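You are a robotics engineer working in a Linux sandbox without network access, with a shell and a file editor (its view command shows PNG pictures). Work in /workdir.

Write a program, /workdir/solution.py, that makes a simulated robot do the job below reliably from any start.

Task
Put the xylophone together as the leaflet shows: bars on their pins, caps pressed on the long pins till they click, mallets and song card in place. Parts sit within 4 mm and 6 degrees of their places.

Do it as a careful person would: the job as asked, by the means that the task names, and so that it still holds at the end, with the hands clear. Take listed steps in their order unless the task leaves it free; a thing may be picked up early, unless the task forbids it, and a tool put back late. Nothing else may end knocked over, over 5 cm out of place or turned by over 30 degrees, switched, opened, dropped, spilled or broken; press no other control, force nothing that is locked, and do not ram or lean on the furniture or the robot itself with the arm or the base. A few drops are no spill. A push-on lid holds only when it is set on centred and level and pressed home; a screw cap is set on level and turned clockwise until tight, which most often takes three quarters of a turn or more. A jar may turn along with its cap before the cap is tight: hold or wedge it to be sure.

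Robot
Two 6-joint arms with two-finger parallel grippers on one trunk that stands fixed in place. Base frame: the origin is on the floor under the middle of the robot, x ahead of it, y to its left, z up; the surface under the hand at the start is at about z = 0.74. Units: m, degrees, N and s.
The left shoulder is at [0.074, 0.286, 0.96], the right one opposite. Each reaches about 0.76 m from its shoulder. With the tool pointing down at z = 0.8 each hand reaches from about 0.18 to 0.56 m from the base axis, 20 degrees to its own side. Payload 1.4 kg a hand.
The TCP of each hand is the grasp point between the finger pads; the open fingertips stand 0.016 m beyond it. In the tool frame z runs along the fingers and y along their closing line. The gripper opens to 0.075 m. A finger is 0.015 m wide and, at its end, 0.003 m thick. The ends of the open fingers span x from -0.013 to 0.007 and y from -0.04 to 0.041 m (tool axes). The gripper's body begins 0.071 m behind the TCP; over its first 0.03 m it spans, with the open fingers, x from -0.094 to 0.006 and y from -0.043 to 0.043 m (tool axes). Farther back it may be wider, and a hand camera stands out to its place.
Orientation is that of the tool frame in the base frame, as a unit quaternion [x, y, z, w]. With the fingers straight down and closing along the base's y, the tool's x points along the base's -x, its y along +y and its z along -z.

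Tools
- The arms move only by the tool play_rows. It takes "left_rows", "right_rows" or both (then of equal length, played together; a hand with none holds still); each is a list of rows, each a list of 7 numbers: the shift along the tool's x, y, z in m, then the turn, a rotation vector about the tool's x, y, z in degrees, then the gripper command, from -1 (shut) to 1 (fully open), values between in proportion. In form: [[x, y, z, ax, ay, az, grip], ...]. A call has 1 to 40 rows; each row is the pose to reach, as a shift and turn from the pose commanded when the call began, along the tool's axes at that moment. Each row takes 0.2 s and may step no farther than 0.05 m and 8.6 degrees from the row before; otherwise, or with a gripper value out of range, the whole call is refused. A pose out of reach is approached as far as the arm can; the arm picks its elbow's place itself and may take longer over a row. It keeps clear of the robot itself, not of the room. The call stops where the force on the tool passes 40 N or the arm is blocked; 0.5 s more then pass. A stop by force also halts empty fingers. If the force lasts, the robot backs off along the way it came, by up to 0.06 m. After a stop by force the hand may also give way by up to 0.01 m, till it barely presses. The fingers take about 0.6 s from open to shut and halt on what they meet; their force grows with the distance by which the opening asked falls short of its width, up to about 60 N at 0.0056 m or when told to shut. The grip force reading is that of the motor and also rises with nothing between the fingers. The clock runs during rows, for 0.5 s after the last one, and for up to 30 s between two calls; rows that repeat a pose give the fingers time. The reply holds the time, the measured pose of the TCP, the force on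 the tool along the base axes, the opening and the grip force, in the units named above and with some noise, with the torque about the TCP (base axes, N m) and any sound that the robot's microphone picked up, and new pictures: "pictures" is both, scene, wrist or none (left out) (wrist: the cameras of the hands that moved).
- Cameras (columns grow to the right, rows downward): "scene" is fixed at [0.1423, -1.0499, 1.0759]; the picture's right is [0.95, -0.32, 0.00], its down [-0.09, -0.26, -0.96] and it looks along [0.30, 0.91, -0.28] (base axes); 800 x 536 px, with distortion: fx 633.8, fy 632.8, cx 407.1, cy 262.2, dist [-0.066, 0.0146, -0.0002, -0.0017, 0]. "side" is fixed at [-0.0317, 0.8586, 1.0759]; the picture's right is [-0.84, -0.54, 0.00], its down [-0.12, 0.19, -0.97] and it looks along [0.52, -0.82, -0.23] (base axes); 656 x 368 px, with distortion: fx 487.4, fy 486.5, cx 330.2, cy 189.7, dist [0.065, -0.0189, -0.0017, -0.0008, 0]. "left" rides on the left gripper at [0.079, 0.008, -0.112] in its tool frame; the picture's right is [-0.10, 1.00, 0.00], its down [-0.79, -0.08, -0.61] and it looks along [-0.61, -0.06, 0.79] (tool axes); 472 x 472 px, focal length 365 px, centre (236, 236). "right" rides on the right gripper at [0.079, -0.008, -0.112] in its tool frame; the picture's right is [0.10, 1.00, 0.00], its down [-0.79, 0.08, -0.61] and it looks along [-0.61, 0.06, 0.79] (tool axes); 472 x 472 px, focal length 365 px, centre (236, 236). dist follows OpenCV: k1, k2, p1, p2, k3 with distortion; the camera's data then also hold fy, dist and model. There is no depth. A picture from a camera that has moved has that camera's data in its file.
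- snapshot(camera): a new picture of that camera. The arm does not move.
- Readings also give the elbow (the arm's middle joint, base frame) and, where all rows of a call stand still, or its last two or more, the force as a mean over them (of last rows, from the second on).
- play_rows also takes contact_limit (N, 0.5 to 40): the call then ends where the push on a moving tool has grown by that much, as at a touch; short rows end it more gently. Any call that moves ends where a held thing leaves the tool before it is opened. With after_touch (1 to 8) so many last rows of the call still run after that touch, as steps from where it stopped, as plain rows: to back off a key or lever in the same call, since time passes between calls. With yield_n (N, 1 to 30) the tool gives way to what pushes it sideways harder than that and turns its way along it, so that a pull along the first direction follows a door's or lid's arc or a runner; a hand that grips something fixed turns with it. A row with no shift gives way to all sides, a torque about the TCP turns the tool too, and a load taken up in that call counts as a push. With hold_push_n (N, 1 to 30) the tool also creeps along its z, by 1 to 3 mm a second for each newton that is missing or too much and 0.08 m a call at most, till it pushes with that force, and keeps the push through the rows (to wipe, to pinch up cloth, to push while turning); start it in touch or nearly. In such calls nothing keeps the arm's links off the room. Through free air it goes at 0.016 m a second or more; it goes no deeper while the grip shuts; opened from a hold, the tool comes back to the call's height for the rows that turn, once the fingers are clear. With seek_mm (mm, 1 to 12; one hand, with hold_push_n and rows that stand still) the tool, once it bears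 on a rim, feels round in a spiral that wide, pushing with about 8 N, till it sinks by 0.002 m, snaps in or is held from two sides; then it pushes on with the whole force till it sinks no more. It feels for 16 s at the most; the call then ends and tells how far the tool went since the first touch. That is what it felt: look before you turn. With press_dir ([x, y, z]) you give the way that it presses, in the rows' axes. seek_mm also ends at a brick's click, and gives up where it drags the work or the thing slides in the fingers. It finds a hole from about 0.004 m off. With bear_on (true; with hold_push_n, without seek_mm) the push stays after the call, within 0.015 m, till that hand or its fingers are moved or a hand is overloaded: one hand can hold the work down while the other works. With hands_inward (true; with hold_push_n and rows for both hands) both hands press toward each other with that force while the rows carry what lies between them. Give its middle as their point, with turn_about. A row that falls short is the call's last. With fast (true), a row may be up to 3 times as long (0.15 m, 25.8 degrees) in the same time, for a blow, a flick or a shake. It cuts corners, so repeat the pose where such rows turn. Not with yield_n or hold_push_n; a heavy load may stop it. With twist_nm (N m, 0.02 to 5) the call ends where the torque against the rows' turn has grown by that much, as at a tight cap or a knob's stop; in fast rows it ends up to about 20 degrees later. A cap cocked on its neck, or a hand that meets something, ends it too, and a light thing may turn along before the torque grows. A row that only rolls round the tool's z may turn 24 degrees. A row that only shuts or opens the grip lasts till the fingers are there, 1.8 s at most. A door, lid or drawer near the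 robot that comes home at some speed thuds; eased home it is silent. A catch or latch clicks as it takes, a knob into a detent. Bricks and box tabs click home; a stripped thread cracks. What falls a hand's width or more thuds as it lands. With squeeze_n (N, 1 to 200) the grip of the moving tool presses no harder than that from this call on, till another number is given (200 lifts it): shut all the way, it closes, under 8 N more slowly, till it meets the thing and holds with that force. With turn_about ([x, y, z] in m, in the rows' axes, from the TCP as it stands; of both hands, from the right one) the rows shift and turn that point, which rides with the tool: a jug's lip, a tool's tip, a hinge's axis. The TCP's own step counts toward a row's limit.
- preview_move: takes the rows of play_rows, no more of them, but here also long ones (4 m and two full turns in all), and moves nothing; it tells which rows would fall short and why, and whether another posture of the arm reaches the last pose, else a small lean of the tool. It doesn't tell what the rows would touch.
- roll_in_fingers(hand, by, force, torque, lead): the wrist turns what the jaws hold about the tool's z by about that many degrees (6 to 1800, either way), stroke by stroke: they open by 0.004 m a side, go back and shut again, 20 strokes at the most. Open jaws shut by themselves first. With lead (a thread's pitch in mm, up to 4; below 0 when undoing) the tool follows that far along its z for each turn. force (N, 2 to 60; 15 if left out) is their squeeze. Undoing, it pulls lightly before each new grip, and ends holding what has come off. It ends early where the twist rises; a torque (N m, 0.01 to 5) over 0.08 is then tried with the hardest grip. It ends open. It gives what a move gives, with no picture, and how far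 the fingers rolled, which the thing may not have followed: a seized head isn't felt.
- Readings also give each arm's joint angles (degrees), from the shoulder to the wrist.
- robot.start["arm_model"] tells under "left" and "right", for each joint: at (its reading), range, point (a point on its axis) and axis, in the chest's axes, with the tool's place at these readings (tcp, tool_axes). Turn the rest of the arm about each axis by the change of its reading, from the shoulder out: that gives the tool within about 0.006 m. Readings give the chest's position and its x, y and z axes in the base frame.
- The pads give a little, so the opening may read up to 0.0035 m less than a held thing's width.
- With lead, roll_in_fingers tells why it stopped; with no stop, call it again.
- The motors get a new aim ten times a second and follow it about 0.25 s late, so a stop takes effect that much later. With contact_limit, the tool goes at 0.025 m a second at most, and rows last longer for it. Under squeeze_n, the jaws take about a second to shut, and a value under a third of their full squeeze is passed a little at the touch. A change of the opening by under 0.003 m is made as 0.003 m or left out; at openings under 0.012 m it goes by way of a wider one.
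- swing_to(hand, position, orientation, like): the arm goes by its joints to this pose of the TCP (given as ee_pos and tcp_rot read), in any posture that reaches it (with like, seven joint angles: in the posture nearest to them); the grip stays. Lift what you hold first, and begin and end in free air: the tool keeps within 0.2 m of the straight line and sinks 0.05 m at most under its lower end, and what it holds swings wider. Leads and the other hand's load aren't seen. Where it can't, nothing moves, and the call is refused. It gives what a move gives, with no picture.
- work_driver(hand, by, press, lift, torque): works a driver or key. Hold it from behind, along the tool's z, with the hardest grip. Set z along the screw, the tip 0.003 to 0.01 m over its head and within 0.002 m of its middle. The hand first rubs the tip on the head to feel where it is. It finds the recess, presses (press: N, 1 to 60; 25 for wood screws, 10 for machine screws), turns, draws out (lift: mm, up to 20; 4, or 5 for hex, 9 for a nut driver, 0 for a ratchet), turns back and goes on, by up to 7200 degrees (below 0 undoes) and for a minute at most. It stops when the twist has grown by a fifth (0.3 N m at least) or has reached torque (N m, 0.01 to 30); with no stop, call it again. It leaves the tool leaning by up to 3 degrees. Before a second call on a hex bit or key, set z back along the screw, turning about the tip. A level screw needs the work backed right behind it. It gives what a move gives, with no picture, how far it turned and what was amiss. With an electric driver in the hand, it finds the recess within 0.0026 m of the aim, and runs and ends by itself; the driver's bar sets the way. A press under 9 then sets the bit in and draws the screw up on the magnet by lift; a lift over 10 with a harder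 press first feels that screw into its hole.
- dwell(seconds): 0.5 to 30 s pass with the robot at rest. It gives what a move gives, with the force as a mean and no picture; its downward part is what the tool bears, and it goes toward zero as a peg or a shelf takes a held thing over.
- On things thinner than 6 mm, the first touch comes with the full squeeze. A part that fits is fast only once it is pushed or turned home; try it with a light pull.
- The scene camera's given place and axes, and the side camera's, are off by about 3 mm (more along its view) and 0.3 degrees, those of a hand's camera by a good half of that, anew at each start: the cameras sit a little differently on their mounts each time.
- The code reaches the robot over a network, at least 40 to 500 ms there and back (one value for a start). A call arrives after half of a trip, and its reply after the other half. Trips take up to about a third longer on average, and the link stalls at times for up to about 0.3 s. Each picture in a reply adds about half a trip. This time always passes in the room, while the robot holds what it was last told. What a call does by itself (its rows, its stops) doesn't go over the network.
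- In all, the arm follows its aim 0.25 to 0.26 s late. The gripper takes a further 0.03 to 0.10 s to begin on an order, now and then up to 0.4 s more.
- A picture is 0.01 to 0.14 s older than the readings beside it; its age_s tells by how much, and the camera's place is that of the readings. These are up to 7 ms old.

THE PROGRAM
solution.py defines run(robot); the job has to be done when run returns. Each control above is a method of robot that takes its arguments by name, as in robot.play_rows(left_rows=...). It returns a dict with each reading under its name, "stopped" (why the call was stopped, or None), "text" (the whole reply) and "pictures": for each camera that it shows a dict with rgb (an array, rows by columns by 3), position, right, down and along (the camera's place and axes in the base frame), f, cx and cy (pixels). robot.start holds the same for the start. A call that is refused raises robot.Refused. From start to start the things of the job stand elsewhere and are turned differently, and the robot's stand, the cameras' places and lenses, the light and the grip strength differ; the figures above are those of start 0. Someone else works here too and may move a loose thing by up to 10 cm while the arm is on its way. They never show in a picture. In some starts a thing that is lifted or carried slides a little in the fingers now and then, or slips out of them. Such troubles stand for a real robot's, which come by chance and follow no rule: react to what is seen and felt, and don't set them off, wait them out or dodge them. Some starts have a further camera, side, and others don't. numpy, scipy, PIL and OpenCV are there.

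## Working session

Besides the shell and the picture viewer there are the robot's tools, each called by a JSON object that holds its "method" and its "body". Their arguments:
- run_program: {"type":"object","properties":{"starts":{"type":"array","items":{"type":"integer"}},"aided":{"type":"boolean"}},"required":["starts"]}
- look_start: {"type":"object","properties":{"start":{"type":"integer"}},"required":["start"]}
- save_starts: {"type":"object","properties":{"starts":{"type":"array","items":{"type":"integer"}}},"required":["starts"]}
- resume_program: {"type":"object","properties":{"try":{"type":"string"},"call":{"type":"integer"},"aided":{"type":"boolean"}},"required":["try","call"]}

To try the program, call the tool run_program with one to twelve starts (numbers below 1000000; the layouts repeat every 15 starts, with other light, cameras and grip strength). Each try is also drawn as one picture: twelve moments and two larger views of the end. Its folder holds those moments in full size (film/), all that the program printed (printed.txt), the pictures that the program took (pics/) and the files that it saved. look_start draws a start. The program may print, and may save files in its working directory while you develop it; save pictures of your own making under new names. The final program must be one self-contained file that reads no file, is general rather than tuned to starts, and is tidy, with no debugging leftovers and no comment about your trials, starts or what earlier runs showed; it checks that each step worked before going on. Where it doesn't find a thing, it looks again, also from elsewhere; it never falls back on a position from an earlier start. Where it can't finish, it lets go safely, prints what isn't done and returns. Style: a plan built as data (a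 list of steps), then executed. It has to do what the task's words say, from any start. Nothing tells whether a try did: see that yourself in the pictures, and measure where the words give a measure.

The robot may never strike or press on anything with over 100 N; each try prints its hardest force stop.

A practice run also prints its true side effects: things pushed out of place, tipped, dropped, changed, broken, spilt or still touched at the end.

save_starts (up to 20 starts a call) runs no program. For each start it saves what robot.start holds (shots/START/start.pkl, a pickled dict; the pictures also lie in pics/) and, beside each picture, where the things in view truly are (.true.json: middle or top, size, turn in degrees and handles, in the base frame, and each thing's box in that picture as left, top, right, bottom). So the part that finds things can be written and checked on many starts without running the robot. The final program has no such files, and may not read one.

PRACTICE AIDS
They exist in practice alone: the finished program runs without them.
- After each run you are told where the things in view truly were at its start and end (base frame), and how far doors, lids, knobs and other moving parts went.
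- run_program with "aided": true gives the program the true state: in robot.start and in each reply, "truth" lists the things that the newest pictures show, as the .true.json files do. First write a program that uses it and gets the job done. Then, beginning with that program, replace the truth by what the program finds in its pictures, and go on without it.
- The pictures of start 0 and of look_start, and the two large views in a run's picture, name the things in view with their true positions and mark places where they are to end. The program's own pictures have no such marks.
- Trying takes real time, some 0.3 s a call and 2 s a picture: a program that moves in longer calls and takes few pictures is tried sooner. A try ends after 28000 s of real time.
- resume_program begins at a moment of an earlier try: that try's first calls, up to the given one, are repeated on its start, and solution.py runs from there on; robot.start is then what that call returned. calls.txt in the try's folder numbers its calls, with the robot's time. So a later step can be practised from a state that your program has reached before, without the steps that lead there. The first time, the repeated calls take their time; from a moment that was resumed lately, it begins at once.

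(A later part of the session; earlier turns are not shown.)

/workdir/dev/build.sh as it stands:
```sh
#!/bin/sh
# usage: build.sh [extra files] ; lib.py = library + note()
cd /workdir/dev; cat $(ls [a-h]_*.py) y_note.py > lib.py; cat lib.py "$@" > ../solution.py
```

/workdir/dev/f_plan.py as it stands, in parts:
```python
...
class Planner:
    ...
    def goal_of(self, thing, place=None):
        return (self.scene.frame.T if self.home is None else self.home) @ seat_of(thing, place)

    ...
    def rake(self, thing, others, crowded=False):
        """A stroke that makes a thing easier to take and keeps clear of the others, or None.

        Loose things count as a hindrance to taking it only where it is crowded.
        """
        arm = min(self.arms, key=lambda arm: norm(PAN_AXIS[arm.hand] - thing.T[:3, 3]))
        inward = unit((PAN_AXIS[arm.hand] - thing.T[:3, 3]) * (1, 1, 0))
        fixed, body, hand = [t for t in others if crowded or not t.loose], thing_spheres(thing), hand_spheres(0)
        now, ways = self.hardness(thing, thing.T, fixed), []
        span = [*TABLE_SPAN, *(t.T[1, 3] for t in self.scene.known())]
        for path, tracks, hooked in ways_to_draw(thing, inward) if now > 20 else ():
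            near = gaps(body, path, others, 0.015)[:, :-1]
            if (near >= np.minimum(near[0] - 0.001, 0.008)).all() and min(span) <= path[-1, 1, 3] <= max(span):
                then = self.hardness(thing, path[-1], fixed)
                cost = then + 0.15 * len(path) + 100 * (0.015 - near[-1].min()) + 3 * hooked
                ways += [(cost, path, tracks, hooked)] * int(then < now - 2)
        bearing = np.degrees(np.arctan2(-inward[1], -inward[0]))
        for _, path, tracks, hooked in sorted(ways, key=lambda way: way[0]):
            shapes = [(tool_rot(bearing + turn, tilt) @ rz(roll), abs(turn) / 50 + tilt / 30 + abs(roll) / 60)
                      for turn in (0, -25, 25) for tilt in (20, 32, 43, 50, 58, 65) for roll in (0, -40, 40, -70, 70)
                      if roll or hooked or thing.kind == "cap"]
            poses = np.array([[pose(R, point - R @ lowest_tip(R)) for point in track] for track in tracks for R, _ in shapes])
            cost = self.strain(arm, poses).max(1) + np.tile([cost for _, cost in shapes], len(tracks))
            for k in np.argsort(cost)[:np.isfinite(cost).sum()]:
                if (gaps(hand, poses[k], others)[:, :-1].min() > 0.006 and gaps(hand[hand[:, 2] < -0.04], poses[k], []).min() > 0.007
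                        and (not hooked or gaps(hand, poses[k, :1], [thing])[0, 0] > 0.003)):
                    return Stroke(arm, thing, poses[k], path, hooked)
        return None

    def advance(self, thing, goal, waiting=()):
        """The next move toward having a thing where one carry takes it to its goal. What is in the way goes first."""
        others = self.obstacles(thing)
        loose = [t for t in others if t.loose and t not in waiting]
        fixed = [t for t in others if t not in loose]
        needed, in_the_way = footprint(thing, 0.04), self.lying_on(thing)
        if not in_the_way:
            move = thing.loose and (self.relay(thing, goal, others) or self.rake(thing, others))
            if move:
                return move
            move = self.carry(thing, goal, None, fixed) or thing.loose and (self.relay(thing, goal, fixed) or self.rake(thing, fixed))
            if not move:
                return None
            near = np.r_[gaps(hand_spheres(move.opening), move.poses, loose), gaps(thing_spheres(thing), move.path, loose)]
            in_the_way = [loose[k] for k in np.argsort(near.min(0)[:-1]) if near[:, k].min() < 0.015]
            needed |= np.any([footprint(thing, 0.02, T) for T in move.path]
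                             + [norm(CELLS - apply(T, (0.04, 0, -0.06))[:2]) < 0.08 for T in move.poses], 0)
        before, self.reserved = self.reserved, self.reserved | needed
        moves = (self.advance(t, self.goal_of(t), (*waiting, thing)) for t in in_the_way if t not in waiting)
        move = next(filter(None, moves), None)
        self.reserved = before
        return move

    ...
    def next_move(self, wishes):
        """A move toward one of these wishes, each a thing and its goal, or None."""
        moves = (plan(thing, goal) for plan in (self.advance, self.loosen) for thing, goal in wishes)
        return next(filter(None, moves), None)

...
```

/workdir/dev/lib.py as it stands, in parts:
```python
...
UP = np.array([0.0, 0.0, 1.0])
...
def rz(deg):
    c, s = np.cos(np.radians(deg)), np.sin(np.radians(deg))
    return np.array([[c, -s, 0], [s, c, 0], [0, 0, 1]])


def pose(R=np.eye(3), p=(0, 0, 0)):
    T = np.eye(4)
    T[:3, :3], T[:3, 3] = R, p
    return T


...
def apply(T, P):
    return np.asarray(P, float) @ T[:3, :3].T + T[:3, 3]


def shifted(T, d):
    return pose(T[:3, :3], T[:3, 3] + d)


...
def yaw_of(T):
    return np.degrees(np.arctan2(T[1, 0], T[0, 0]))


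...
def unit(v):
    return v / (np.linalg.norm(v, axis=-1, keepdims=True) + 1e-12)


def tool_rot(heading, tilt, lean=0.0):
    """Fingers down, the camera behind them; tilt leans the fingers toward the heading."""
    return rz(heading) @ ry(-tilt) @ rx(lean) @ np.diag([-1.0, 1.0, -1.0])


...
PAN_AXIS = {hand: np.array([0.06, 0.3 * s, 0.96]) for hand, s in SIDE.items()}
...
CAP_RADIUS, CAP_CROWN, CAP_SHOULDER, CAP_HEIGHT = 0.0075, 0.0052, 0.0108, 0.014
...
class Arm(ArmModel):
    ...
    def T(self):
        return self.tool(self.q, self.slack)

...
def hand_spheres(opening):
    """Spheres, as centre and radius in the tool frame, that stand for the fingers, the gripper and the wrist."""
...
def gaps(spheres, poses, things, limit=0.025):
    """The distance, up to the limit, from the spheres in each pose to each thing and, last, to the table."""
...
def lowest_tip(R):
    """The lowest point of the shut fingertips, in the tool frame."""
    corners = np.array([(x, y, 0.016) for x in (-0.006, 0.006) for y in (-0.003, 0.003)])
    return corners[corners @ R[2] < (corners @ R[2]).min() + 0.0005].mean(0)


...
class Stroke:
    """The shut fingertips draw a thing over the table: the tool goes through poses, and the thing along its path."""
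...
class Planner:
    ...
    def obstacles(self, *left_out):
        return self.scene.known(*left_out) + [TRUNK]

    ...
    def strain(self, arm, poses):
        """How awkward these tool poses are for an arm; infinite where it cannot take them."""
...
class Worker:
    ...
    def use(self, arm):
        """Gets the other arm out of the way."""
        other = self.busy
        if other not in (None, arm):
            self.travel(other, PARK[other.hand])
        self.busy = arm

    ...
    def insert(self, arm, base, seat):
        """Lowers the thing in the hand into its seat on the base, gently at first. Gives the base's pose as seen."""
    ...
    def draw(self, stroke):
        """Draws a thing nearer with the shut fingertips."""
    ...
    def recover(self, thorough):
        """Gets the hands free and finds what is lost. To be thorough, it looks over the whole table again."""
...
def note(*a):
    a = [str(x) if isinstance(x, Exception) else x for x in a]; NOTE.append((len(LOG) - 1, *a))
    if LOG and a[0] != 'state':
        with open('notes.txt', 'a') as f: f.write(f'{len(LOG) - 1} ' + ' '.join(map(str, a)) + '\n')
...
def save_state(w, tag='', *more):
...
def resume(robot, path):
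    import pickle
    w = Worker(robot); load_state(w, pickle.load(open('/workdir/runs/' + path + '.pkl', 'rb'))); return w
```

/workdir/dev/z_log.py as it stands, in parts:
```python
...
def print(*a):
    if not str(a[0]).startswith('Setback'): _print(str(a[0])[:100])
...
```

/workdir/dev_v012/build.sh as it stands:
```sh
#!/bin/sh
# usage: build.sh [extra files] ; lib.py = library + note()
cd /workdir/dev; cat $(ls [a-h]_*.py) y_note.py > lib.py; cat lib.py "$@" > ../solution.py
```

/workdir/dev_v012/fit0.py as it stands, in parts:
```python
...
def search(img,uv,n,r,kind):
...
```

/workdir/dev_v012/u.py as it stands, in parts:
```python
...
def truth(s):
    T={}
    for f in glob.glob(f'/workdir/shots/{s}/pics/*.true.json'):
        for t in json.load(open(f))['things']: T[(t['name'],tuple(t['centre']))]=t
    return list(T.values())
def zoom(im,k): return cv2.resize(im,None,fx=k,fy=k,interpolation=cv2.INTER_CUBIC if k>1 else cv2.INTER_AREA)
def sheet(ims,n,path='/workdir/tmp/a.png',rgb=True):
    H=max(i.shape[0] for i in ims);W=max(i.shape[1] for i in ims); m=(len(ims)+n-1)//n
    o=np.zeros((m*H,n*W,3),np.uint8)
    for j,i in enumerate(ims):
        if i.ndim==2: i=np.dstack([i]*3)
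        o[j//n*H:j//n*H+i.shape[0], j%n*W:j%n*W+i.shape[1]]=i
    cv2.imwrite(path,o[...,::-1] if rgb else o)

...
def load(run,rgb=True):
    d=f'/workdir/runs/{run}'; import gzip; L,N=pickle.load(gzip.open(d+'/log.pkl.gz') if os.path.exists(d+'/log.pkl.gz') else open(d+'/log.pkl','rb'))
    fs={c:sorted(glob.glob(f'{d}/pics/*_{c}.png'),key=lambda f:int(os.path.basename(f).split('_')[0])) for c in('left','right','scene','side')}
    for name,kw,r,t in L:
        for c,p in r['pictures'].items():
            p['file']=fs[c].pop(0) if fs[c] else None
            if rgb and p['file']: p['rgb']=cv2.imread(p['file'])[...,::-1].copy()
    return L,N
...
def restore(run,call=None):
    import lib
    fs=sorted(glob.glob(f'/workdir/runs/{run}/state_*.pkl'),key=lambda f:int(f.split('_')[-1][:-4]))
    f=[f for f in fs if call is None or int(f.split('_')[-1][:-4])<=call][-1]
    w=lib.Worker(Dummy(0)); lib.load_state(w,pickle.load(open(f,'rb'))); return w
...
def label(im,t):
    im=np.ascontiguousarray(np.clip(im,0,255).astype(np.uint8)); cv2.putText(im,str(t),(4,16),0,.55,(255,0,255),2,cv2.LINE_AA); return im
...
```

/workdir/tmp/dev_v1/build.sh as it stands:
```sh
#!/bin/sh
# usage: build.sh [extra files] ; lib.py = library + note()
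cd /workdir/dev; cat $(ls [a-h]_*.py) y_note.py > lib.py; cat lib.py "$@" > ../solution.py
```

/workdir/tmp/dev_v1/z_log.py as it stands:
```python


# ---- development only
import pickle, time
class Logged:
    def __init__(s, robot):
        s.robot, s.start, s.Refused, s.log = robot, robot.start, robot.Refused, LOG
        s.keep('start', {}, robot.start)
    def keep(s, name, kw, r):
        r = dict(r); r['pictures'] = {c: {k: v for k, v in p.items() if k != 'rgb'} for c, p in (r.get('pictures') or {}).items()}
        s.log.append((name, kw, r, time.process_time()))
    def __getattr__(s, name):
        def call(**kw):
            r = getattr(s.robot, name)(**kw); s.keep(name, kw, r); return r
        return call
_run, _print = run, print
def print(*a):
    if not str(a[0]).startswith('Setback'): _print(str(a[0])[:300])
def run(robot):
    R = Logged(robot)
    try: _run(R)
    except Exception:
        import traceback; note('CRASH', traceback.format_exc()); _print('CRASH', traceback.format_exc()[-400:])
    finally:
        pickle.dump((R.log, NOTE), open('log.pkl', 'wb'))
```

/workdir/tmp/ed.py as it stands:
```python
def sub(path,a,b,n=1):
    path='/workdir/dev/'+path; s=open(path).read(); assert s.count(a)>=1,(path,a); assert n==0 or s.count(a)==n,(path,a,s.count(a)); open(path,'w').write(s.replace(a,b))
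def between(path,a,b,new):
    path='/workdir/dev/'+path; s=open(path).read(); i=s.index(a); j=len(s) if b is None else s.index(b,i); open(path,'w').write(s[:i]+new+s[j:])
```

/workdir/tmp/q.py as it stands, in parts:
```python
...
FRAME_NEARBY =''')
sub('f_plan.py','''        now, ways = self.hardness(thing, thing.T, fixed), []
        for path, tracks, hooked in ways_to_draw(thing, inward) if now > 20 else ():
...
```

```bash
cd /workdir; cat dev/exp10.py | head -20; cat > tmp/x2.py <<'E'
import sys; sys.path.insert(0,'/workdir/dev')
from u import *; import lib; from lib import *
for run,call,name in (('018_start84',760,'cap 4'),('018_start84',None,'cap 4'),('018_start89',650,None),('018_start91',590,None)):
    w=restore(run,call); p=w.planner; o=max([c for c in w.scene.caps if c.seat is None],key=lambda c:c.T[0,3]); arm=w.arms[1]; others=p.obstacles(o); hand=hand_spheres(0)
    inward=unit((PAN_AXIS['right']-o.T[:3,3])*(1,1,0)); bearing=np.degrees(np.arctan2(-inward[1],-inward[0])); print(run,o.T[:3,3],w.scene.leaflet.T[:3,3],yaw_of(w.scene.leaflet.T))
    pt=apply(o.T,CAP_HEIGHT*UP)-0.009*inward
    for roll in(-90,-70,-40,40,70,90):
        out=[]
        for tilt in (50,54,58,62,65,68):
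            R=tool_rot(bearing,tilt)@rz(roll); T=pose(R,pt-R@lowest_tip(R))[None]
            out.append(f"{p.strain(arm,T)[0]:4.1f}/{gaps(hand[hand[:,2]<-0.04],T,[]).min()*1e3:3.0f}/{gaps(hand,T,others)[:,:-1].min()*1e3:3.0f}")
        print(roll,' '.join(out))
E
python tmp/x2.py; python - <<'E'
import sys; sys.path.insert(0,'/workdir/dev')
from u import *
print({t['name'] for t in truth(9)})
E
```

```text
def run(robot):
    w = resume(robot, '015_start73/state_83'); sc, pl = w.scene, w.planner; save_state(w)
    a = w.arms[1]; a.grip = 1.0
    c = apply(sc.leaflet.T, (0.025, -.14, .045))
    for d, v, hd, t in ((.2, -.45, 5, 50), (.18, -.45, -10, 50), (.18, -.45, 5, 50), (.18, -.45, 20, 50), (.18, -.3, 20, 50), (.19, -.3, 5, 50), (.17, -.45, 10, 54)):
        R = tool_rot(hd, t); T = pose(R, c - R @ apply(MOUNT[a.hand], d * unit(np.array([0, v, 1]))))
        if pl.strain(a, T) < 9 and gaps(hand_spheres(.075), T[None], pl.obstacles()).min() > .004:
            try: w.travel(a, T); a.look(); note('view', 'leaflet', d, v, hd)
            except Setback as e: note('fail', e)
    w.use(None)
018_start84 [ 0.7588 -0.0785  0.7403] [0.72  0.177 0.74 ] 6.000000000000001
-90  inf/ 25/ -1  inf/ 25/ -1  inf/ 24/ -1  3.0/ 18/ -0  1.5/ 12/ -0  1.1/  7/  0
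-70  inf/ 25/ -6  inf/ 25/ -6  inf/ 25/ -5  inf/ 24/ -4  3.3/ 19/ -3  1.7/ 14/ -3
-40  inf/ 25/  3  inf/ 25/  4  inf/ 15/  4  inf/  4/  3  5.8/ -4/  3  2.9/-11/  2
40  inf/ 25/ 19  inf/ 25/ 19  inf/ 15/ 19  inf/  4/ 20  5.6/ -4/ 19  2.8/-11/ 19
70  inf/ 25/ 24  inf/ 25/ 24  inf/ 25/ 24  5.7/ 24/ 24  3.0/ 19/ 24  1.5/ 14/ 24
90  inf/ 25/ 20  inf/ 25/ 20  inf/ 24/ 20  2.8/ 18/ 20  1.3/ 12/ 20  1.0/  7/ 20
018_start84 [ 0.742  -0.0615  0.7403] [0.72  0.174 0.74 ] 6.000000000000001
-90  inf/ 25/ -9  5.4/ 25/ -8  1.7/ 24/ -7  0.8/ 18/ -7  0.6/ 12/ -6  0.4/  7/ -6
-70  inf/ 25/-12  inf/ 25/-12  4.8/ 25/-11  1.4/ 24/-10  0.9/ 19/-10  0.6/ 14/-10
-40  inf/ 25/-12  inf/ 25/-11  inf/ 15/-11  3.8/  4/-10  1.3/ -4/ -9  0.8/-11/ -8
40  inf/ 25/ -1  inf/ 25/ -1  inf/ 15/ -0  3.6/  4/ -0  1.2/ -4/ -0  0.8/-11/ -1
70  inf/ 25/  2  inf/ 25/  2  4.5/ 25/  2  1.3/ 24/  2  0.8/ 19/  2  0.6/ 14/  2
90  inf/ 25/ -2  5.1/ 25/ -2  1.5/ 24/ -2  0.8/ 18/ -2  0.6/ 12/ -2  0.4/  7/ -2
018_start89 [ 0.7573 -0.1593  0.7403] [0.732 0.096 0.74 ] -2.0
-90  inf/ 25/ -9  4.3/ 25/ -9  1.2/ 24/ -9  0.7/ 18/-10  0.5/ 12/-10  0.4/  7/-10
-70  inf/ 25/-11  inf/ 25/-10  3.8/ 25/ -9  1.1/ 24/ -9  0.7/ 19/ -9  0.5/ 14/-11
-40  inf/ 25/-11  inf/ 25/ -8  inf/ 15/ -5  2.9/  4/ -3  1.1/ -4/ -2  0.7/-11/ -2
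40  inf/ 25/ 14  inf/ 25/ 15  inf/ 15/ 15  2.9/  4/ 16  1.1/ -4/ 16  0.7/-11/ 16
70  inf/ 25/ 19  inf/ 25/ 19  3.8/ 25/ 19  1.1/ 24/ 20  0.7/ 19/ 20  0.5/ 14/ 20
90  inf/ 25/ 15  4.3/ 25/ 15  1.2/ 24/ 16  0.7/ 18/ 16  0.5/ 12/ 16  0.4/  7/ 16
018_start91 [ 0.7463 -0.3866  0.7401] [0.705 0.009 0.74 ] 0.0
-90  0.2/ 25/ 25  0.0/ 25/ 25  0.0/ 24/ 25  0.0/ 17/ 25  0.0/ 12/ 25  0.0/  7/ 25
-70  0.6/ 25/ 25  0.2/ 25/ 25  0.0/ 25/ 25  0.0/ 24/ 17  0.0/ 19/ 11  0.0/ 14/  6
-40  2.3/ 25/ 25  0.6/ 25/ 23  0.1/ 15/ 19  0.0/  4/ 17  0.0/ -4/ 15  0.0/-12/ 13
40  2.3/ 25/ 25  0.6/ 25/ 25  0.1/ 15/ 25  0.0/  4/ 25  0.0/ -4/ 25  0.0/-12/ 25
70  0.6/ 25/ 25  0.2/ 25/ 25  0.0/ 25/ 25  0.0/ 24/ 25  0.0/ 19/ 25  0.0/ 14/ 25
90  0.2/ 25/ 25  0.0/ 25/ 25  0.0/ 24/ 25  0.0/ 17/ 25  0.0/ 12/ 25  0.0/  7/ 25
{'xylophone bar', 'xylophone frame', 'pin cap', 'xylophone mallet', 'song card'}
```

```bash
cd /workdir; cat > dev/exp11.py <<'E'

def run(robot):
    w = resume(robot, '018_start84/state_760'); sc, pl = w.scene, w.planner; save_state(w)
    arm = w.arms[1]; o = [c for c in sc.caps if c.seat is None][0]
    for roll, tilt, side, beyond in TRIALS:
        inward = unit((PAN_AXIS['right'] - o.T[:3, 3]) * (1, 1, 0)); bearing = np.degrees(np.arctan2(-inward[1], -inward[0])); s = np.cross(UP, inward)
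        R = tool_rot(bearing, tilt) @ rz(roll); steps = np.outer((0, 0.006, 0.012), inward); a = o.T[:3, 3].copy()
        pt = apply(o.T, CAP_HEIGHT * UP) - beyond * 1e-3 * inward + side * 1e-3 * s
        try: w.draw(Stroke(arm, o, np.array([pose(R, pt + d - R @ lowest_tip(R)) for d in steps]), np.array([shifted(o.T, d) for d in steps]), False))
        except Setback as e: note('fail', e); w.recover(False)
        d = o.T[:3, 3] - a; note('RESULT', roll, tilt, side, beyond, 'came', round(d @ inward * 1e3), round(d @ s * 1e3))
    w.use(None)
TRIALS = [(90, 65, 0, 9), (90, 65, 2, 9), (90, 62, -2, 9), (90, 62, 3.5, 9), (90, 62, -3.5, 9), (90, 58, 3, 6), (90, 58, -3, 12), (70, 62, 0, 9), (70, 62, -2, 9), (70, 62, 2, 9)]
E
cd dev; ./build.sh exp11.py z_log.py
```

```text
(no output)
```

{"method": "resume_program", "body": {"try": "018_start84", "call": 760}}

```text
start 84: the program ran to its end; ended at 1612 s after 192 calls; force stops 0; side effects: none; picture: runs/019_start84/film.png
truly, at the start (base frame, m): xylophone frame middle [0.542, 0.135, 0.769], turned -92.0 degrees; xylophone bar middle [0.313, 0.476, 0.745], turned 142.0 degrees; xylophone bar middle [0.71, -0.153, 0.745], turned -51.0 degrees; xylophone bar middle [0.543, 0.347, 0.745], turned -94.0 degrees; xylophone bar middle [0.319, 0.014, 0.745], turned 172.0 degrees; xylophone bar middle [0.737, 0.584, 0.745], turned -166.0 degrees; xylophone bar middle [0.537, -0.189, 0.745], turned 71.0 degrees; xylophone bar middle [0.514, 0.508, 0.745], turned 22.0 degrees; xylophone bar middle [0.568, -0.094, 0.745], turned -79.0 degrees; xylophone mallet middle [0.737, -0.133, 0.757], turned 22.0 degrees; xylophone mallet middle [0.504, -0.18, 0.757], turned -170.0 degrees; song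 card middle [0.538, 0.638, 0.781], turned -19.0 degrees; pin cap middle [0.378, 0.37, 0.747], turned -82.0 degrees; pin cap middle [0.509, 0.413, 0.747], turned -40.0 degrees; pin cap middle [0.67, 0.462, 0.747], turned 173.0 degrees; pin cap middle [0.299, 0.26, 0.747], turned 114.0 degrees
truly, at the end (base frame, m): xylophone frame middle [0.447, 0.126, 0.769], turned -90.0 degrees; xylophone bar middle [0.462, 0.266, 0.781], turned 90.0 degrees; xylophone bar middle [0.462, 0.225, 0.781], turned 89.0 degrees; xylophone bar middle [0.461, 0.186, 0.781], turned -90.0 degrees; xylophone bar middle [0.461, 0.147, 0.781], turned 90.0 degrees; xylophone bar middle [0.461, 0.107, 0.781], turned 90.0 degrees; xylophone bar middle [0.461, 0.065, 0.781], turned 90.0 degrees; xylophone bar middle [0.46, 0.027, 0.781], turned 90.0 degrees; xylophone bar middle [0.461, -0.015, 0.781], turned -90.0 degrees; xylophone mallet middle [0.286, 0.12, 0.748], turned 90.0 degrees; xylophone mallet middle [0.362, -0.272, 0.748], turned 90.0 degrees; song card middle [0.535, 0.639, 0.781], turned -19.0 degrees; pin cap middle [0.501, 0.185, 0.796], turned -97.0 degrees; pin cap middle [0.503, 0.225, 0.796], turned -55.0 degrees; pin cap middle [0.492, 0.026, 0.796], turned 158.0 degrees; pin cap middle [0.498, 0.146, 0.796], turned -173.0 degrees
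```

```bash
cd /workdir; grep "RESULT\|fail\|down\|drag" runs/019_start84/notes.txt | sed 's/down \[[^]]*\]/down/' | awk '{printf "%s ", $0; if ($2=="RESULT") print ""}' | sed -E 's/([0-9]\.[0-9])[0-9]+/\1/g; s/[0-9]+ (drag|RESULT)/\1/g; s/ +/ /g'; echo; echo == 92; awk '$1>=975 && $1<=1066' runs/018_start92/notes.txt | grep -v " base \| line \|poise" | cut -c1-175 | head -50
```

```text
9 down [ 0.0 0.4 -3.8] drag [-1.8 0.4 -4.5] drag [-1.5 0.7 -5.0] RESULT 90 65 0 9 came 12 -2 
27 down [ 1.2 1.5 -3.5] drag [-1.9 0.7 -4.5] drag [-2.0 0.8 -5.0] RESULT 90 65 2 9 came 13 0 
47 down [ 2.1 -0.3 -2.8] drag [-0.0 -0.2 -3.7] drag [-2.3 -0.5 -4.0] RESULT 90 62 -2 9 came 15 0 
65 down [ 0.8 -0.4 -2.7] drag [-0.8 0.1 -3.7] drag [-1.9 -0.1 -4.0] RESULT 90 62 3.5 9 came 13 -3 
83 down [ 0.6 0.4 -3.6 ] drag [ 0.0 0.1 -4.7] drag [-2.4 -0.1 -5.0] RESULT 90 62 -3.5 9 came 13 -2 
100 down [ 2.3 -1.0 -2.2] drag [ 0.0 -0.3 -3.1 ] drag [-2.0 -0.9 -3.3] RESULT 90 58 3 6 came 14 -2 
121 down [ 0.8 0.5 -4.2 ] drag [-1.1 0.2 -5.2] drag [-2.7 -0.1 -5.7] RESULT 90 58 -3 12 came 14 -2 
141 down [ 1.5 0.0 -3.5] drag [-2.3 -0.3 -4.5] drag [-1.9 0.0 -4.6] RESULT 70 62 0 9 came 14 -2 
160 down [ 0.6 -0.6 -3.7] drag [-2.7 -0.4 -4.6] drag [-3.2 -0.5 -4.6] RESULT 70 62 -2 9 came 13 -3 
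179 down [ 0.2 -0.8 -4.8] drag [-3.1 -0.2 -5.8] drag [-10.2 -2.8 -16.8] RESULT 70 62 2 9 came 14 -7 

== 92
978 held song card 46/0.74c(46/62) [ 0.3 -0.1 -0.1 -0.   0.3 -0. ] 61/0.92c(61/66) [ 1.8 -0.2  1.3  0.1  7.8  0.4]
991 held song card 51/0.81c(51/63) [ 2.   0.  -0.1 -0.4  0.9  0.1] 54/0.82c(54/66) [ 3.1 -0.   0.4 -0.4  6.2  0.3]
995 held song card 45/0.71c(45/63) [ 1.1 -0.  -0.  -0.5  0.4  0.2] 59/0.91c(59/65) [ 2.5 -0.   0.9 -0.3  6.   0.4]
998 held song card 47/0.75c(47/63) [ 1.4  0.1 -0.1 -0.3  0.6  0.1] 64/0.98c(64/65) [ 2.3  0.   0.2 -0.2  6.7  0.3]
1004 lowered [ 4.   3.9 21.2 -0.1 -0.4  0.1]
1005 TRY song card (3, 0) 1.5 [ 4.1  3.9 20.3  0.6 -0.6  0.2]
1005 MISS song card
1009 held song card 50/0.78c(50/64) [ 1.5 -0.1 -0.  -0.1  0.8  0. ] 61/0.92c(61/66) [ 2.  -0.2  1.   0.   7.9  0.3]
1015 held song card 40/0.63c(40/63) [ 0.6  0.2 -0.1 -0.9  0.3 -0.2] 54/0.75c(54/72) [ 7.1  0.5  1.9 -0.4 -4.4 -0.1]
1021 held song card 46/0.72c(46/64) [ 2.3  0.2 -0.  -1.2  0.8 -0. ] 51/0.78(5/5) [ 4.   0.2  1.5 -1.1  2.1  0.2]
1027 held song card 43/0.68c(43/63) [ 2.   0.3 -0.1 -1.3  0.5 -0.1] 57/0.80c(57/71) [ 6.1  0.6  2.1 -0.9 -2.5 -0.2]
1033 lowered [-1.1 13.2 10.5  2.9  1.5  0.3]
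1034 TRY song card (-3, 0) 1.5 [-3.5 12.4  7.7  2.5  0.5  0.3]
1035 TRY song card (-3, 0) 3 [-3.5 12.2  6.2  2.3  0.2  0.3]
1035 MISS song card
1037 SETBACK stand the song card in its slot the song card does not go into its seat
1041 held song card 64/0.97(5/5) [ 4.2  0.2  0.4 -0.2  1.3  0.2] 63/0.97(4/5) [ 3.2 -0.1  1.8 -0.4  3.4  0.4]
1043 held song card 61/0.94c(61/65) [ 4.1  0.   0.2 -0.2  1.6  0.2] 62/0.95(5/5) [ 3.  -0.1  1.3 -0.2  3.8  0.2]
1052 held song card 64/0.98(5/5) [ 4.1  0.2  0.3 -0.   1.2  0.1] 64/0.98(4/5) [ 3.3  0.1  0.9 -0.1  2.9  0.2]
1052 SETBACK stand the song card in its slot the card stand is not where it was
1060 found card stand [0.5197 0.6125 0.7402] 167 [77, 52]
1062 held song card 54/0.86c(54/63) [ 1.2 -0.1 -0.1 -0.3  0.5  0.1] 62/0.95c(62/65) [ 3.5  0.   1.2 -0.1  2.1  0.2]
1062 SETBACK stand the song card in its slot the left arm cannot reach there
```

```bash
cd /workdir; cat > tmp/e.py <<'E'
import sys; sys.path.insert(0,'/workdir/tmp')
from ed import *
between('f_plan.py','''        for _, path, tracks, hooked in sorted(ways''','''    def advance(''','''        least = [-0.007 if crowded and t is self.scene.leaflet else 0.006 for t in others]
        for _, path, tracks, hooked in sorted(ways, key=lambda way: way[0]):
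            shapes = [(tool_rot(bearing + turn, tilt) @ rz(s * roll), abs(turn) / 50 + tilt / 30 + roll / 60)
                      for turn in (0, -25, 25) for tilt in (20, 32, 43, 50, 58, 62, 65) for s in (-1, 1)
                      for roll in ((90,) if thing.kind == "cap" else (0, 40, 70) if hooked else (40, 70))]
            poses = np.array([[pose(R, point - R @ lowest_tip(R)) for point in track] for track in tracks for R, _ in shapes])
            cost = self.strain(arm, poses).max(1) + np.tile([cost for _, cost in shapes], len(tracks))
            for k in np.argsort(cost)[:np.isfinite(cost).sum()]:
                if ((gaps(hand, poses[k], others)[:, :-1] > least).all() and gaps(hand[hand[:, 2] < -0.04], poses[k], []).min() > 0.007
                        and (not hooked or gaps(hand, poses[k, :1], [thing])[0, 0] > 0.003)):
                    return Stroke(arm, thing, poses[k], path, hooked)
        return None

''')
sub('f_plan.py','for tilt in (20, 32, 43, 50, 58, 62, 65) for s','for tilt in tilts for s')
sub('f_plan.py','''        least = [-0.007''','''        tilts = (58, 62, 65) if thing.kind == "cap" else (20, 32, 43, 50, 58, 65)
        least = [-0.007''')
E
python tmp/e.py; cd dev; ./build.sh z_log.py; cd ..; cat > tmp/x2.py <<'E'
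import sys; sys.path.insert(0,'/workdir/dev')
from u import *; import lib; from lib import *
for run,call in (('018_start84',760),('018_start84',None),('018_start89',650),('018_start91',590)):
    w=restore(run,call); p=w.planner; o=max([c for c in w.scene.caps if c.seat is None],key=lambda c:c.T[0,3])
    m=p.next_move([(o,p.goal_of(o))]); print(run,m and (m.thing.name,m.path[-1][:3,3],np.degrees(np.arccos(-m.poses[0][2,2])).round(),m.poses[0][2,:3]))
E
python tmp/x2.py; awk '/GRASP song/{f=1} f' runs/018_start92/notes.txt | grep -v " base \| held " | cut -c1-150 | head -42
```

```text
018_start84 ('cap 4', array([ 0.6444, -0.1148,  0.7403]), np.float64(65.0), array([-0.    ,  0.9063, -0.4226]))
018_start84 ('cap 4', array([ 0.6287, -0.1011,  0.7403]), np.float64(65.0), array([-0.    ,  0.9063, -0.4226]))
018_start89 ('cap 6', array([ 0.6375, -0.1518,  0.7403]), np.float64(65.0), array([-0.    ,  0.9063, -0.4226]))
018_start91 ('cap 2', array([ 0.6352, -0.3412,  0.7401]), np.float64(58.0), array([-0.    ,  0.848 , -0.5299]))
819 GRASP song card left [0.5175 0.6293 0.7459] tilt 30 cost 2.1 to [0.5158 0.084  0.7538]
823 sight song card 93/0.99(9/10) [ 1.5  0.4  1.4 -0.1  0.2 -0.2]
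829 shut 0.0031 [ 0.7 -3.7 -0.4  0.1  0.4  0.1]
833 SLID song card
835 line 11.33 0.07 1.09
840 poise 5 3.54 0.09 [-0.    1.12  0.    0.77  0.   -0.  ] [-0.04  0.11  0.    1.2   0.   -0.04]
841 line 3.47 0.88 1.41
846 poise 5 6.07 0.3 [0.07 0.87 0.   1.26 0.   0.1 ] [0.12 0.   0.   1.2  0.   0.19]
847 SLID song card
847 line 16.49 0.98 -0.12
858 poise 11 1.69 0.07 [0.02 0.57 0.   0.34 0.   0.02] [-0.03 -0.04  0.    1.01  0.    0.02]
859 line 15.28 0.91 1.65
864 poise 5 3.75 0.2 [0.12 1.13 0.   0.7  0.   0.16] [0.04 0.08 0.   1.2  0.   0.  ]
865 lowered [  0.5   7.9  14.7  -0.9 -12.9   0.2]
866 TRY song card (0, 0) 1.5 [ 1.3 10.  12.4  1.4 -1.2  0.3]
866 MISS song card
870 line 9.85 1.19 0.35
875 poise 5 7.74 0.19 [0.24 0.4  0.   1.4  0.   0.27] [ 0.39 -0.09  0.    1.2   0.    0.07]
876 line 10.61 0.14 0.17
881 poise 5 6.55 0.15 [0.21 0.99 0.   1.17 0.   0.23] [ 0.28  0.04  0.    1.2   0.   -0.03]
882 line 6.25 0.19 1.17
887 poise 5 4.85 0.02 [0.17 1.46 0.   0.86 0.   0.18] [0.18 0.26 0.   1.05 0.   0.  ]
888 line 4.48 0.07 1.46
893 poise 5 7.75 0.17 [0.25 0.79 0.   1.38 0.   0.28] [0.27 0.34 0.   1.2  0.   0.  ]
894 lowered [ 1.3 12.2 15.2  4.9  6.  -0.1]
895 TRY song card (0, 0) 1.5 [ 0.4 10.   9.4  1.8  0.1  0.3]
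896 TRY song card (0, 0) 3 [-1.5 10.5  5.3  1.8 -0.   0.5]
896 MISS song card
900 line 4.56 0.44 0.81
904 line 3.03 0.32 0.86
908 poise 4 0.43 0.07 [-0.04  0.9   0.   -0.02  0.   -0.05] [-0.11  0.    0.    0.03  0.    0.  ]
909 line 0.7 0.16 0.9
910 lowered [ 1.5  3.3 19.2 -0.   0.1  0.2]
911 TRY song card (1.5, 0) 1.5 [ 1.9  4.  18.9  0.6 -0.1  0.2]
911 MISS song card
915 line 1.97 0.25 0.74
922 poise 7 0.28 0.28 [-0.01  0.68  0.    0.05  0.   -0.02] [-0.15  0.    0.    0.73  0.   -0.21]
923 line 1.9 0.44 0.62
928 poise 5 0.56 0.22 [0.01 0.69 0.   0.11 0.   0.01] [ 0.    0.    0.    0.44  0.   -0.04]
929 line 0.1 0.09 0.7
930 lowered [-0.9  2.3 18.5 -0.1 -0.1  0.1]
931 TRY song card (-1.5, 0) 1.5 [-0.8  2.8 18.1  0.3 -0.1  0.1]
```

```bash
cd /workdir; awk '$1>=829 && $1<=866' runs/018_start92/notes.txt | grep " held \| base " | cut -c1-150; python tmp/mk.py $(cd runs; ls -d 018_*) >/dev/null; cat > tmp/x4.py <<'E'
import sys; sys.path.insert(0,'/workdir/dev')
from u import *; import lib; from lib import *
L,N=load(sys.argv[1]); S={i:p['rgb'] for i,(n,k,r,t) in enumerate(L) for c,p in r['pictures'].items() if n=='snapshot'}
sheet([label(S[int(k)][:330],k) for k in sys.argv[2:]],3)
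E
python tmp/x4.py 018_start92 830 833 835 841 847 867
```

```text
830 held song card 54/0.89c(54/61) [-0.7 -0.3 -0.1  0.1 -0.3  0. ] 54/0.89c(54/61) [ 0.1 -0.2 -0.1  0.2 -2.1 -0.2]
833 held song card 38/0.60c(38/63) [ 0.4  0.2 -0.  -0.3  0.3 -0.3] 53/0.85c(53/62) [ 2.4 -0.1  2.2 -0.2 13.2  0.2]
833 base 77/0.87(46/58) [-0.2  0.4 -0.5  0.1  0.1 -0. ]
835 held song card 50/0.78c(50/64) [ 2.3  0.1  0.  -0.3  1.   0.1] 56/0.90c(56/62) [ 5.1  0.1  1.1 -0.1 11.9  0.2]
835 base 84/0.82(58/77) [-0.5  0.2  0.4  0.1  0.  -0. ]
841 held song card 46/0.75c(46/61) [ 0.  -0.7 -0.   0.9  0.1  0.8] 43/0.66c(43/65) [ 2.7  0.1  1.4 -0.3 10.3  0.2]
841 base 88/0.84(61/76) [ 1.  -2.  -0.1  0.   0.1 -0.3]
847 held song card 36/0.56c(36/64) [ 1.   0.2 -0.  -0.6  0.3  0.3] 51/0.81c(51/63) [ 3.4  0.2  1.5 -0.5 10.2  0.5]
847 base 78/0.81(71/88) [ 2.  -0.1  0.3 -0.  -0.  -0.2]
859 held song card 47/0.77c(47/61) [-0.8 -0.5  0.1  1.2 -0.2 -0.1] 59/0.86c(59/69) [ 0.4 -0.3  0.7 -0.4 17.6  0.6]
859 base 78/0.83(51/67) [-2.6  0.9 -0.4 -0.   0.1  0.4]
```

View /workdir/tmp/a.png

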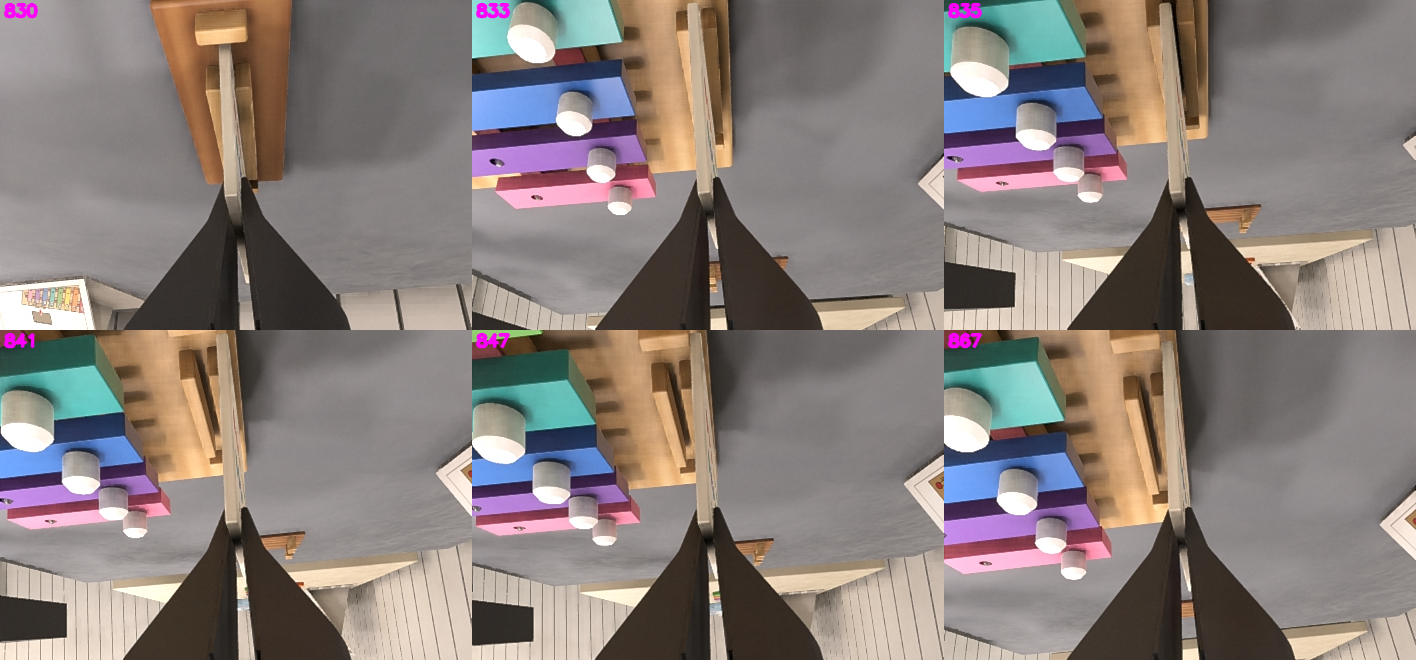

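```bash
cd /workdir; cat > tmp/x5.py <<'E'
import sys,re,glob
for f in sorted(glob.glob('runs/01[458]_*/notes.txt')):
    out=[]
    for l in open(f):
        if 'GRASP song' in l: out.append('| t'+re.search(r'tilt (\d+)',l)[1])
        elif 'MISS song' in l: out.append('MISS')
        elif 'OFFSET song' in l: out.append('OFF'+re.sub(' +',' ',l[l.index('['):-1]))
        elif 'held song' in l:
            s=re.findall(r'\d+/(\d\.\d+)c?\(',l); v=re.findall(r'\[([^]]*)\]',l)
            if len(s)==2: out.append(f"{s[0][2:] if s[0]<'1' else 99}/{s[1][2:] if s[1]<'1' else 99}:{round(float(v[1].split()[4]))}")
            else: out.append('x')
    o=' '.join(out)
    if 'MISS' in o or re.search(r':-?([4-9]|\d\d)',o): print(f[14:16],o[:215])
E
python tmp/x5.py; echo == 87; grep "SETBACK\|EVENT\|LET GO\|FOUND\|by sweep\|GRASP mallet\|OFFSET mallet" runs/018_start87/notes.txt | sed 's/lay the first mallet in its cradles//' | cut -c1-140 | head -22
```

```text
58 | t30 78/90:-3 76/61:2 84/83:5 84/83:1 86/86:1 OFF[-1.6 -0.3 -0.6 1.6 -0.2 -0.4]
59 | t30 77/88:-4 80/75:-1 90/89:2 95/89:3 93/93:3 66/81:11 OFF[-0.2 0. 0.5 -5.2 -0.2 -0.1]
61 | t30 80/89:-1 79/87:4 89/88:6 90/94:8 OFF[ 1.2 0.1 -2.4 6.1 0.2 0.1]
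62 | t30 90/86:-8 66/66:-1 90/86:1 86/80:1 87/92:3 92/92:2 OFF[-1.4 0.3 -0.8 2.1 0.2 -0.1]
64 | t51 75/82:-5 77/82:-1 82/80:2 65/78:12 OFF[-1.3 0.4 -0.1 6.2 -0.1 0.1]
65 | t30 84/84:-2 56/67:8 67/81:-4 74/74:1 66/67:0 62/60:-2 OFF[-0.7 0.2 0.3 -0.4 -0.2 -0.1]
66 | t45 79/79:-6 87/69:9 74/84:4 78/80:1 OFF[-1.9 0.2 -0. 1.5 0.3 -0.4]
69 | t45 78/77:0 85/77:3 85/89:4 86/91:2 80/83:1 71/77:3 OFF[-0.5 -0.1 0.7 0.6 -0. -0.1]
70 | t30 83/86:-5 78/76:1 84/80:0 88/90:2 86/88:1 OFF[-0.9 0.2 -1.1 -0.7 0.2 0.1]
72 | t20 73/60:6 94/81:2 81/79:4 77/89:4 OFF[-0.8 -0.1 3. 1.9 -0.2 -0.3] | t20 86/84:2 75/81:1 80/67:3 83/71:1 78/82:2 83/77:2 OFF[ 1.8 -0.2 0.8 0.4 -0.3 -0.1]
73 | t30 87/83:-4 88/80:1 86/88:0 OFF[-0.7 -0.1 0.1 0.6 -0.1 -0. ]
74 | t30 86/80:-7 63/69:1 59/74:2 75/75:2 71/68:0 OFF[ 0.6 -0.3 0.5 1.6 -0.1 -0.2]
75 | t30 85/95:-3 x 79/75:2 82/85:4 85/89:5 80/84:7 OFF[ 0.6 -0.2 0.7 -0.1 -0. -0.3]
79 | t51 88/93:-4 88/91:0 91/84:1 93/82:0 88/86:1 OFF[ 0.8 -0. -0.7 -5.5 0.6 0.1]
81 | t45 80/76:-11 97/91:-2 93/92:1 97/95:1 90/93:0 97/98:0 OFF[ 0.7 0.1 0.1 0. -0.1 -0.1]
83 | t20 85/94:0 67/80:4 71/91:4 65/83:5 77/93:7 75/84:7 OFF[-0.7 0. -1.7 -5.3 -0.4 0.1]
88 | t30 87/91:1 85/81:0 92/89:2 90/92:3 93/92:4 84/92:5 OFF[-0.1 -0.1 0.5 0.3 -0.1 -0.6]
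89 | t30 88/87:-4 81/85:-2 81/76:0 90/95:0 OFF[ 0.5 -0.1 0.4 -5. -0.3 -0. ]
90 | t30 90/90:-1 78/54:-8 79/76:2 83/78:0 83/64:3 OFF[-0.4 -0.2 -0.5 0.3 -0.7 -0.3]
91 | t30 79/80:0 84/87:2 84/89:7 89/89:6 85/89:3 OFF[-0.1 -0.2 0.7 1.9 -0.2 -0.4]
92 | t30 89/89:-2 60/85:13 78/90:12 75/66:10 56/81:10 77/86:18 MISS 76/82:4 83/88:8 72/80:1 70/91:7 MISS 94/72:4 84/86:5 91/86:7 MISS 89/97:8 89/94:6 86/92:8 MISS 86/86:8 88/86:4 68/78:-2 73/88:4 MISS 86/82:-1 88/81:-2
== 87
201 SETBACK put the orange bar on its pins the mallet 2 lies a little aside
229 EVENT stopped in row 5 (left hand): the held thing left the tool; the commanded pose is now the measured one None
229 SETBACK put the orange bar on its pins the left arm was stopped: stopped in row 5 (left hand): the held thing left the tool; the command
230 LET GO orange bar [ 0.4651 -0.0553  0.8156] 0.0
242 GRASP mallet 1 right [ 0.3133 -0.0945  0.7506] tilt 8 cost 0.8 to [ 0.365  -0.259   0.7507]
244 SETBACK put the orange bar on its pins the mallet 1 is not where it was
302 GRASP mallet 1 right [ 0.4708 -0.1299  0.7604] tilt 14 cost 0.9 to [ 0.382  -0.2928  0.7507]
852 GRASP mallet 2 right [ 0.3054 -0.1358  0.7506] tilt 8 cost 0.0 to [ 0.2917 -0.0307  0.7698]
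960 EVENT stopped in row 4 (right hand): the force on the tool passed its limit at 40 N (the readings are from after the stop); the commande
960 SETBACK  the right arm was stopped: stopped in row 4 (right hand): the force on the tool passed its limit at 40 N (the readings are from
961 LET GO mallet 2 [ 0.2903 -0.0293  0.765 ] 0.0
1037 found by sweep mallet 2 [ 0.3509 -0.3052  0.7507] [246, 53]
1037 GRASP mallet 2 right [ 0.3509 -0.3052  0.7507] tilt 8 cost 2.4 to [ 0.2917 -0.0307  0.7698]
1207 SETBACK  the mallet 2 does not go into its seat
1216 GRASP mallet 2 right [ 0.2746 -0.124   0.7507] tilt 8 cost 0.1 to [ 0.2917 -0.0307  0.7698]
1389 SETBACK  the mallet 2 does not go into its seat
1456 GRASP mallet 2 right [ 0.2331 -0.3418  0.7507] tilt 2 cost 0.1 to [ 0.2924 -0.0305  0.7695]
1611 SETBACK  the mallet 2 does not go into its seat
1615 SETBACK  the mallet 2 has slid too far in the fingers
1624 GRASP mallet 2 right [ 0.2485 -0.1265  0.7507] tilt 2 cost 0.1 to [ 0.2924 -0.0305  0.7695]
1789 SETBACK  the mallet 2 does not go into its seat
1856 GRASP mallet 2 right [ 0.2251 -0.4005  0.7507] tilt 8 cost 0.3 to [ 0.2925 -0.0306  0.7696]
```

```bash
cd /workdir; awk '$1>=852 && $1<=962' runs/018_start87/notes.txt | grep -v " base " | sed -E 's/ +/ /g' | cut -c1-135 | head -34; python tmp/x4.py 018_start87 $(awk '$1>=852 && $1<=962' runs/018_start87/notes.txt | grep " held " | awk '{print $1}' | sed -n '1p;2p;3p;5p;8p;12p')
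```

```text
852 saved press a cap on the pink bar's long pin 1503
852 HOME [0.3871 0.1207 0.74 ] -91 [0.3871 0.1207 0.74 ]
852 saved bring the cradles and the slot within reach 1503
852 GRASP mallet 2 right [ 0.3054 -0.1358 0.7506] tilt 8 cost 0.0 to [ 0.2917 -0.0307 0.7698]
854 sight mallet 2 65/0.93(0/0) [-0.1 -2.7 0.1 -0. -0. -0.6]
861 poise 5 0.11 0.43 [-0.01 -0.01 0. 0.02 0. -0.01] [ 0.02 -1.2 0. 0.09 0. 0. ]
863 shut 0.0105 [ 3.9 -2.5 5.4 0.2 1.5 0.3]
864 held mallet 2 32/1.00(0/0) [ 0.8 0.1 -0.1 0. 0.3 0.1] 33/1.00c(13/13) [ 0.6 0.2 -0.4 0. -0.1 0. ]
867 held mallet 2 None None 23/0.68c(5/16) [ 0. -0.4 2.8 0.1 -8.3 0.8]
869 held mallet 2 None None 27/0.82c(9/15) [-0.1 -0.1 3.8 0.1 -8.2 0.7]
869 SLID mallet 2
869 line 6.79 0.49 -1.52
874 poise 5 2.56 0.1 [-0.17 0.25 0. 0.44 0. -0.17] [ 0.08 -1.06 0. 0.26 0. -0.19]
875 held mallet 2 None None 25/0.74c(7/16) [ 0. 0. 2.6 0.1 -8.6 0.6]
875 SLID mallet 2
875 line 2.8 0.19 0.36
880 poise 5 0.71 0.3 [-0.09 0.37 0. 0.04 0. -0.09] [ 0.11 -0.35 0. 0.3 0. 0. ]
881 held mallet 2 None None 26/0.68c(8/20) [ 0.1 -0.5 4.3 0.2 -7.1 1.2]
881 line 0.61 0.42 0.36
882 lowered [ 2.8 -3.5 3.9 -4.6 10.5 -0.6]
883 TRY mallet 2 (0, 0) 1.5 [ 2.4 -0.3 7. -0.8 -0. -0.6]
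883 MISS mallet 2
887 held mallet 2 None None 24/0.71c(9/17) [ 0.2 -0.4 5. 0.1 -15. 0.9]
887 SLID mallet 2
887 line 1.76 0.86 -1.26
894 poise 7 2.37 0.74 [-0.06 0.22 0. -0.16 0. -0.81] [ 0.05 -1.16 0. -0.04 0. -0.09]
895 held mallet 2 None None 21/0.68c(6/14) [ 0.4 -0.1 2.2 0. -16.7 0.5]
895 line 1.22 0.76 0.31
902 poise 7 2.53 0.46 [-0.2 0.33 0. 0.32 0. -0.67] [ 0.07 -1.03 0. 0.33 0. -0.09]
903 held mallet 2 None None 23/0.74c(8/14) [ 0.3 -0.2 3.6 0.1 -15.5 0.7]
903 SLID mallet 2
903 line 2.18 0.3 0.48
914 poise 11 0.56 0.39 [ 0.02 0.27 0. 0.03 0. -0.39] [ 0.11 -0.77 0. 0.16 0. -0.06]
915 held mallet 2 None None 26/0.84c(11/14) [ 0.3 -0.3 4.3 0.1 -15.2 0.7]
```

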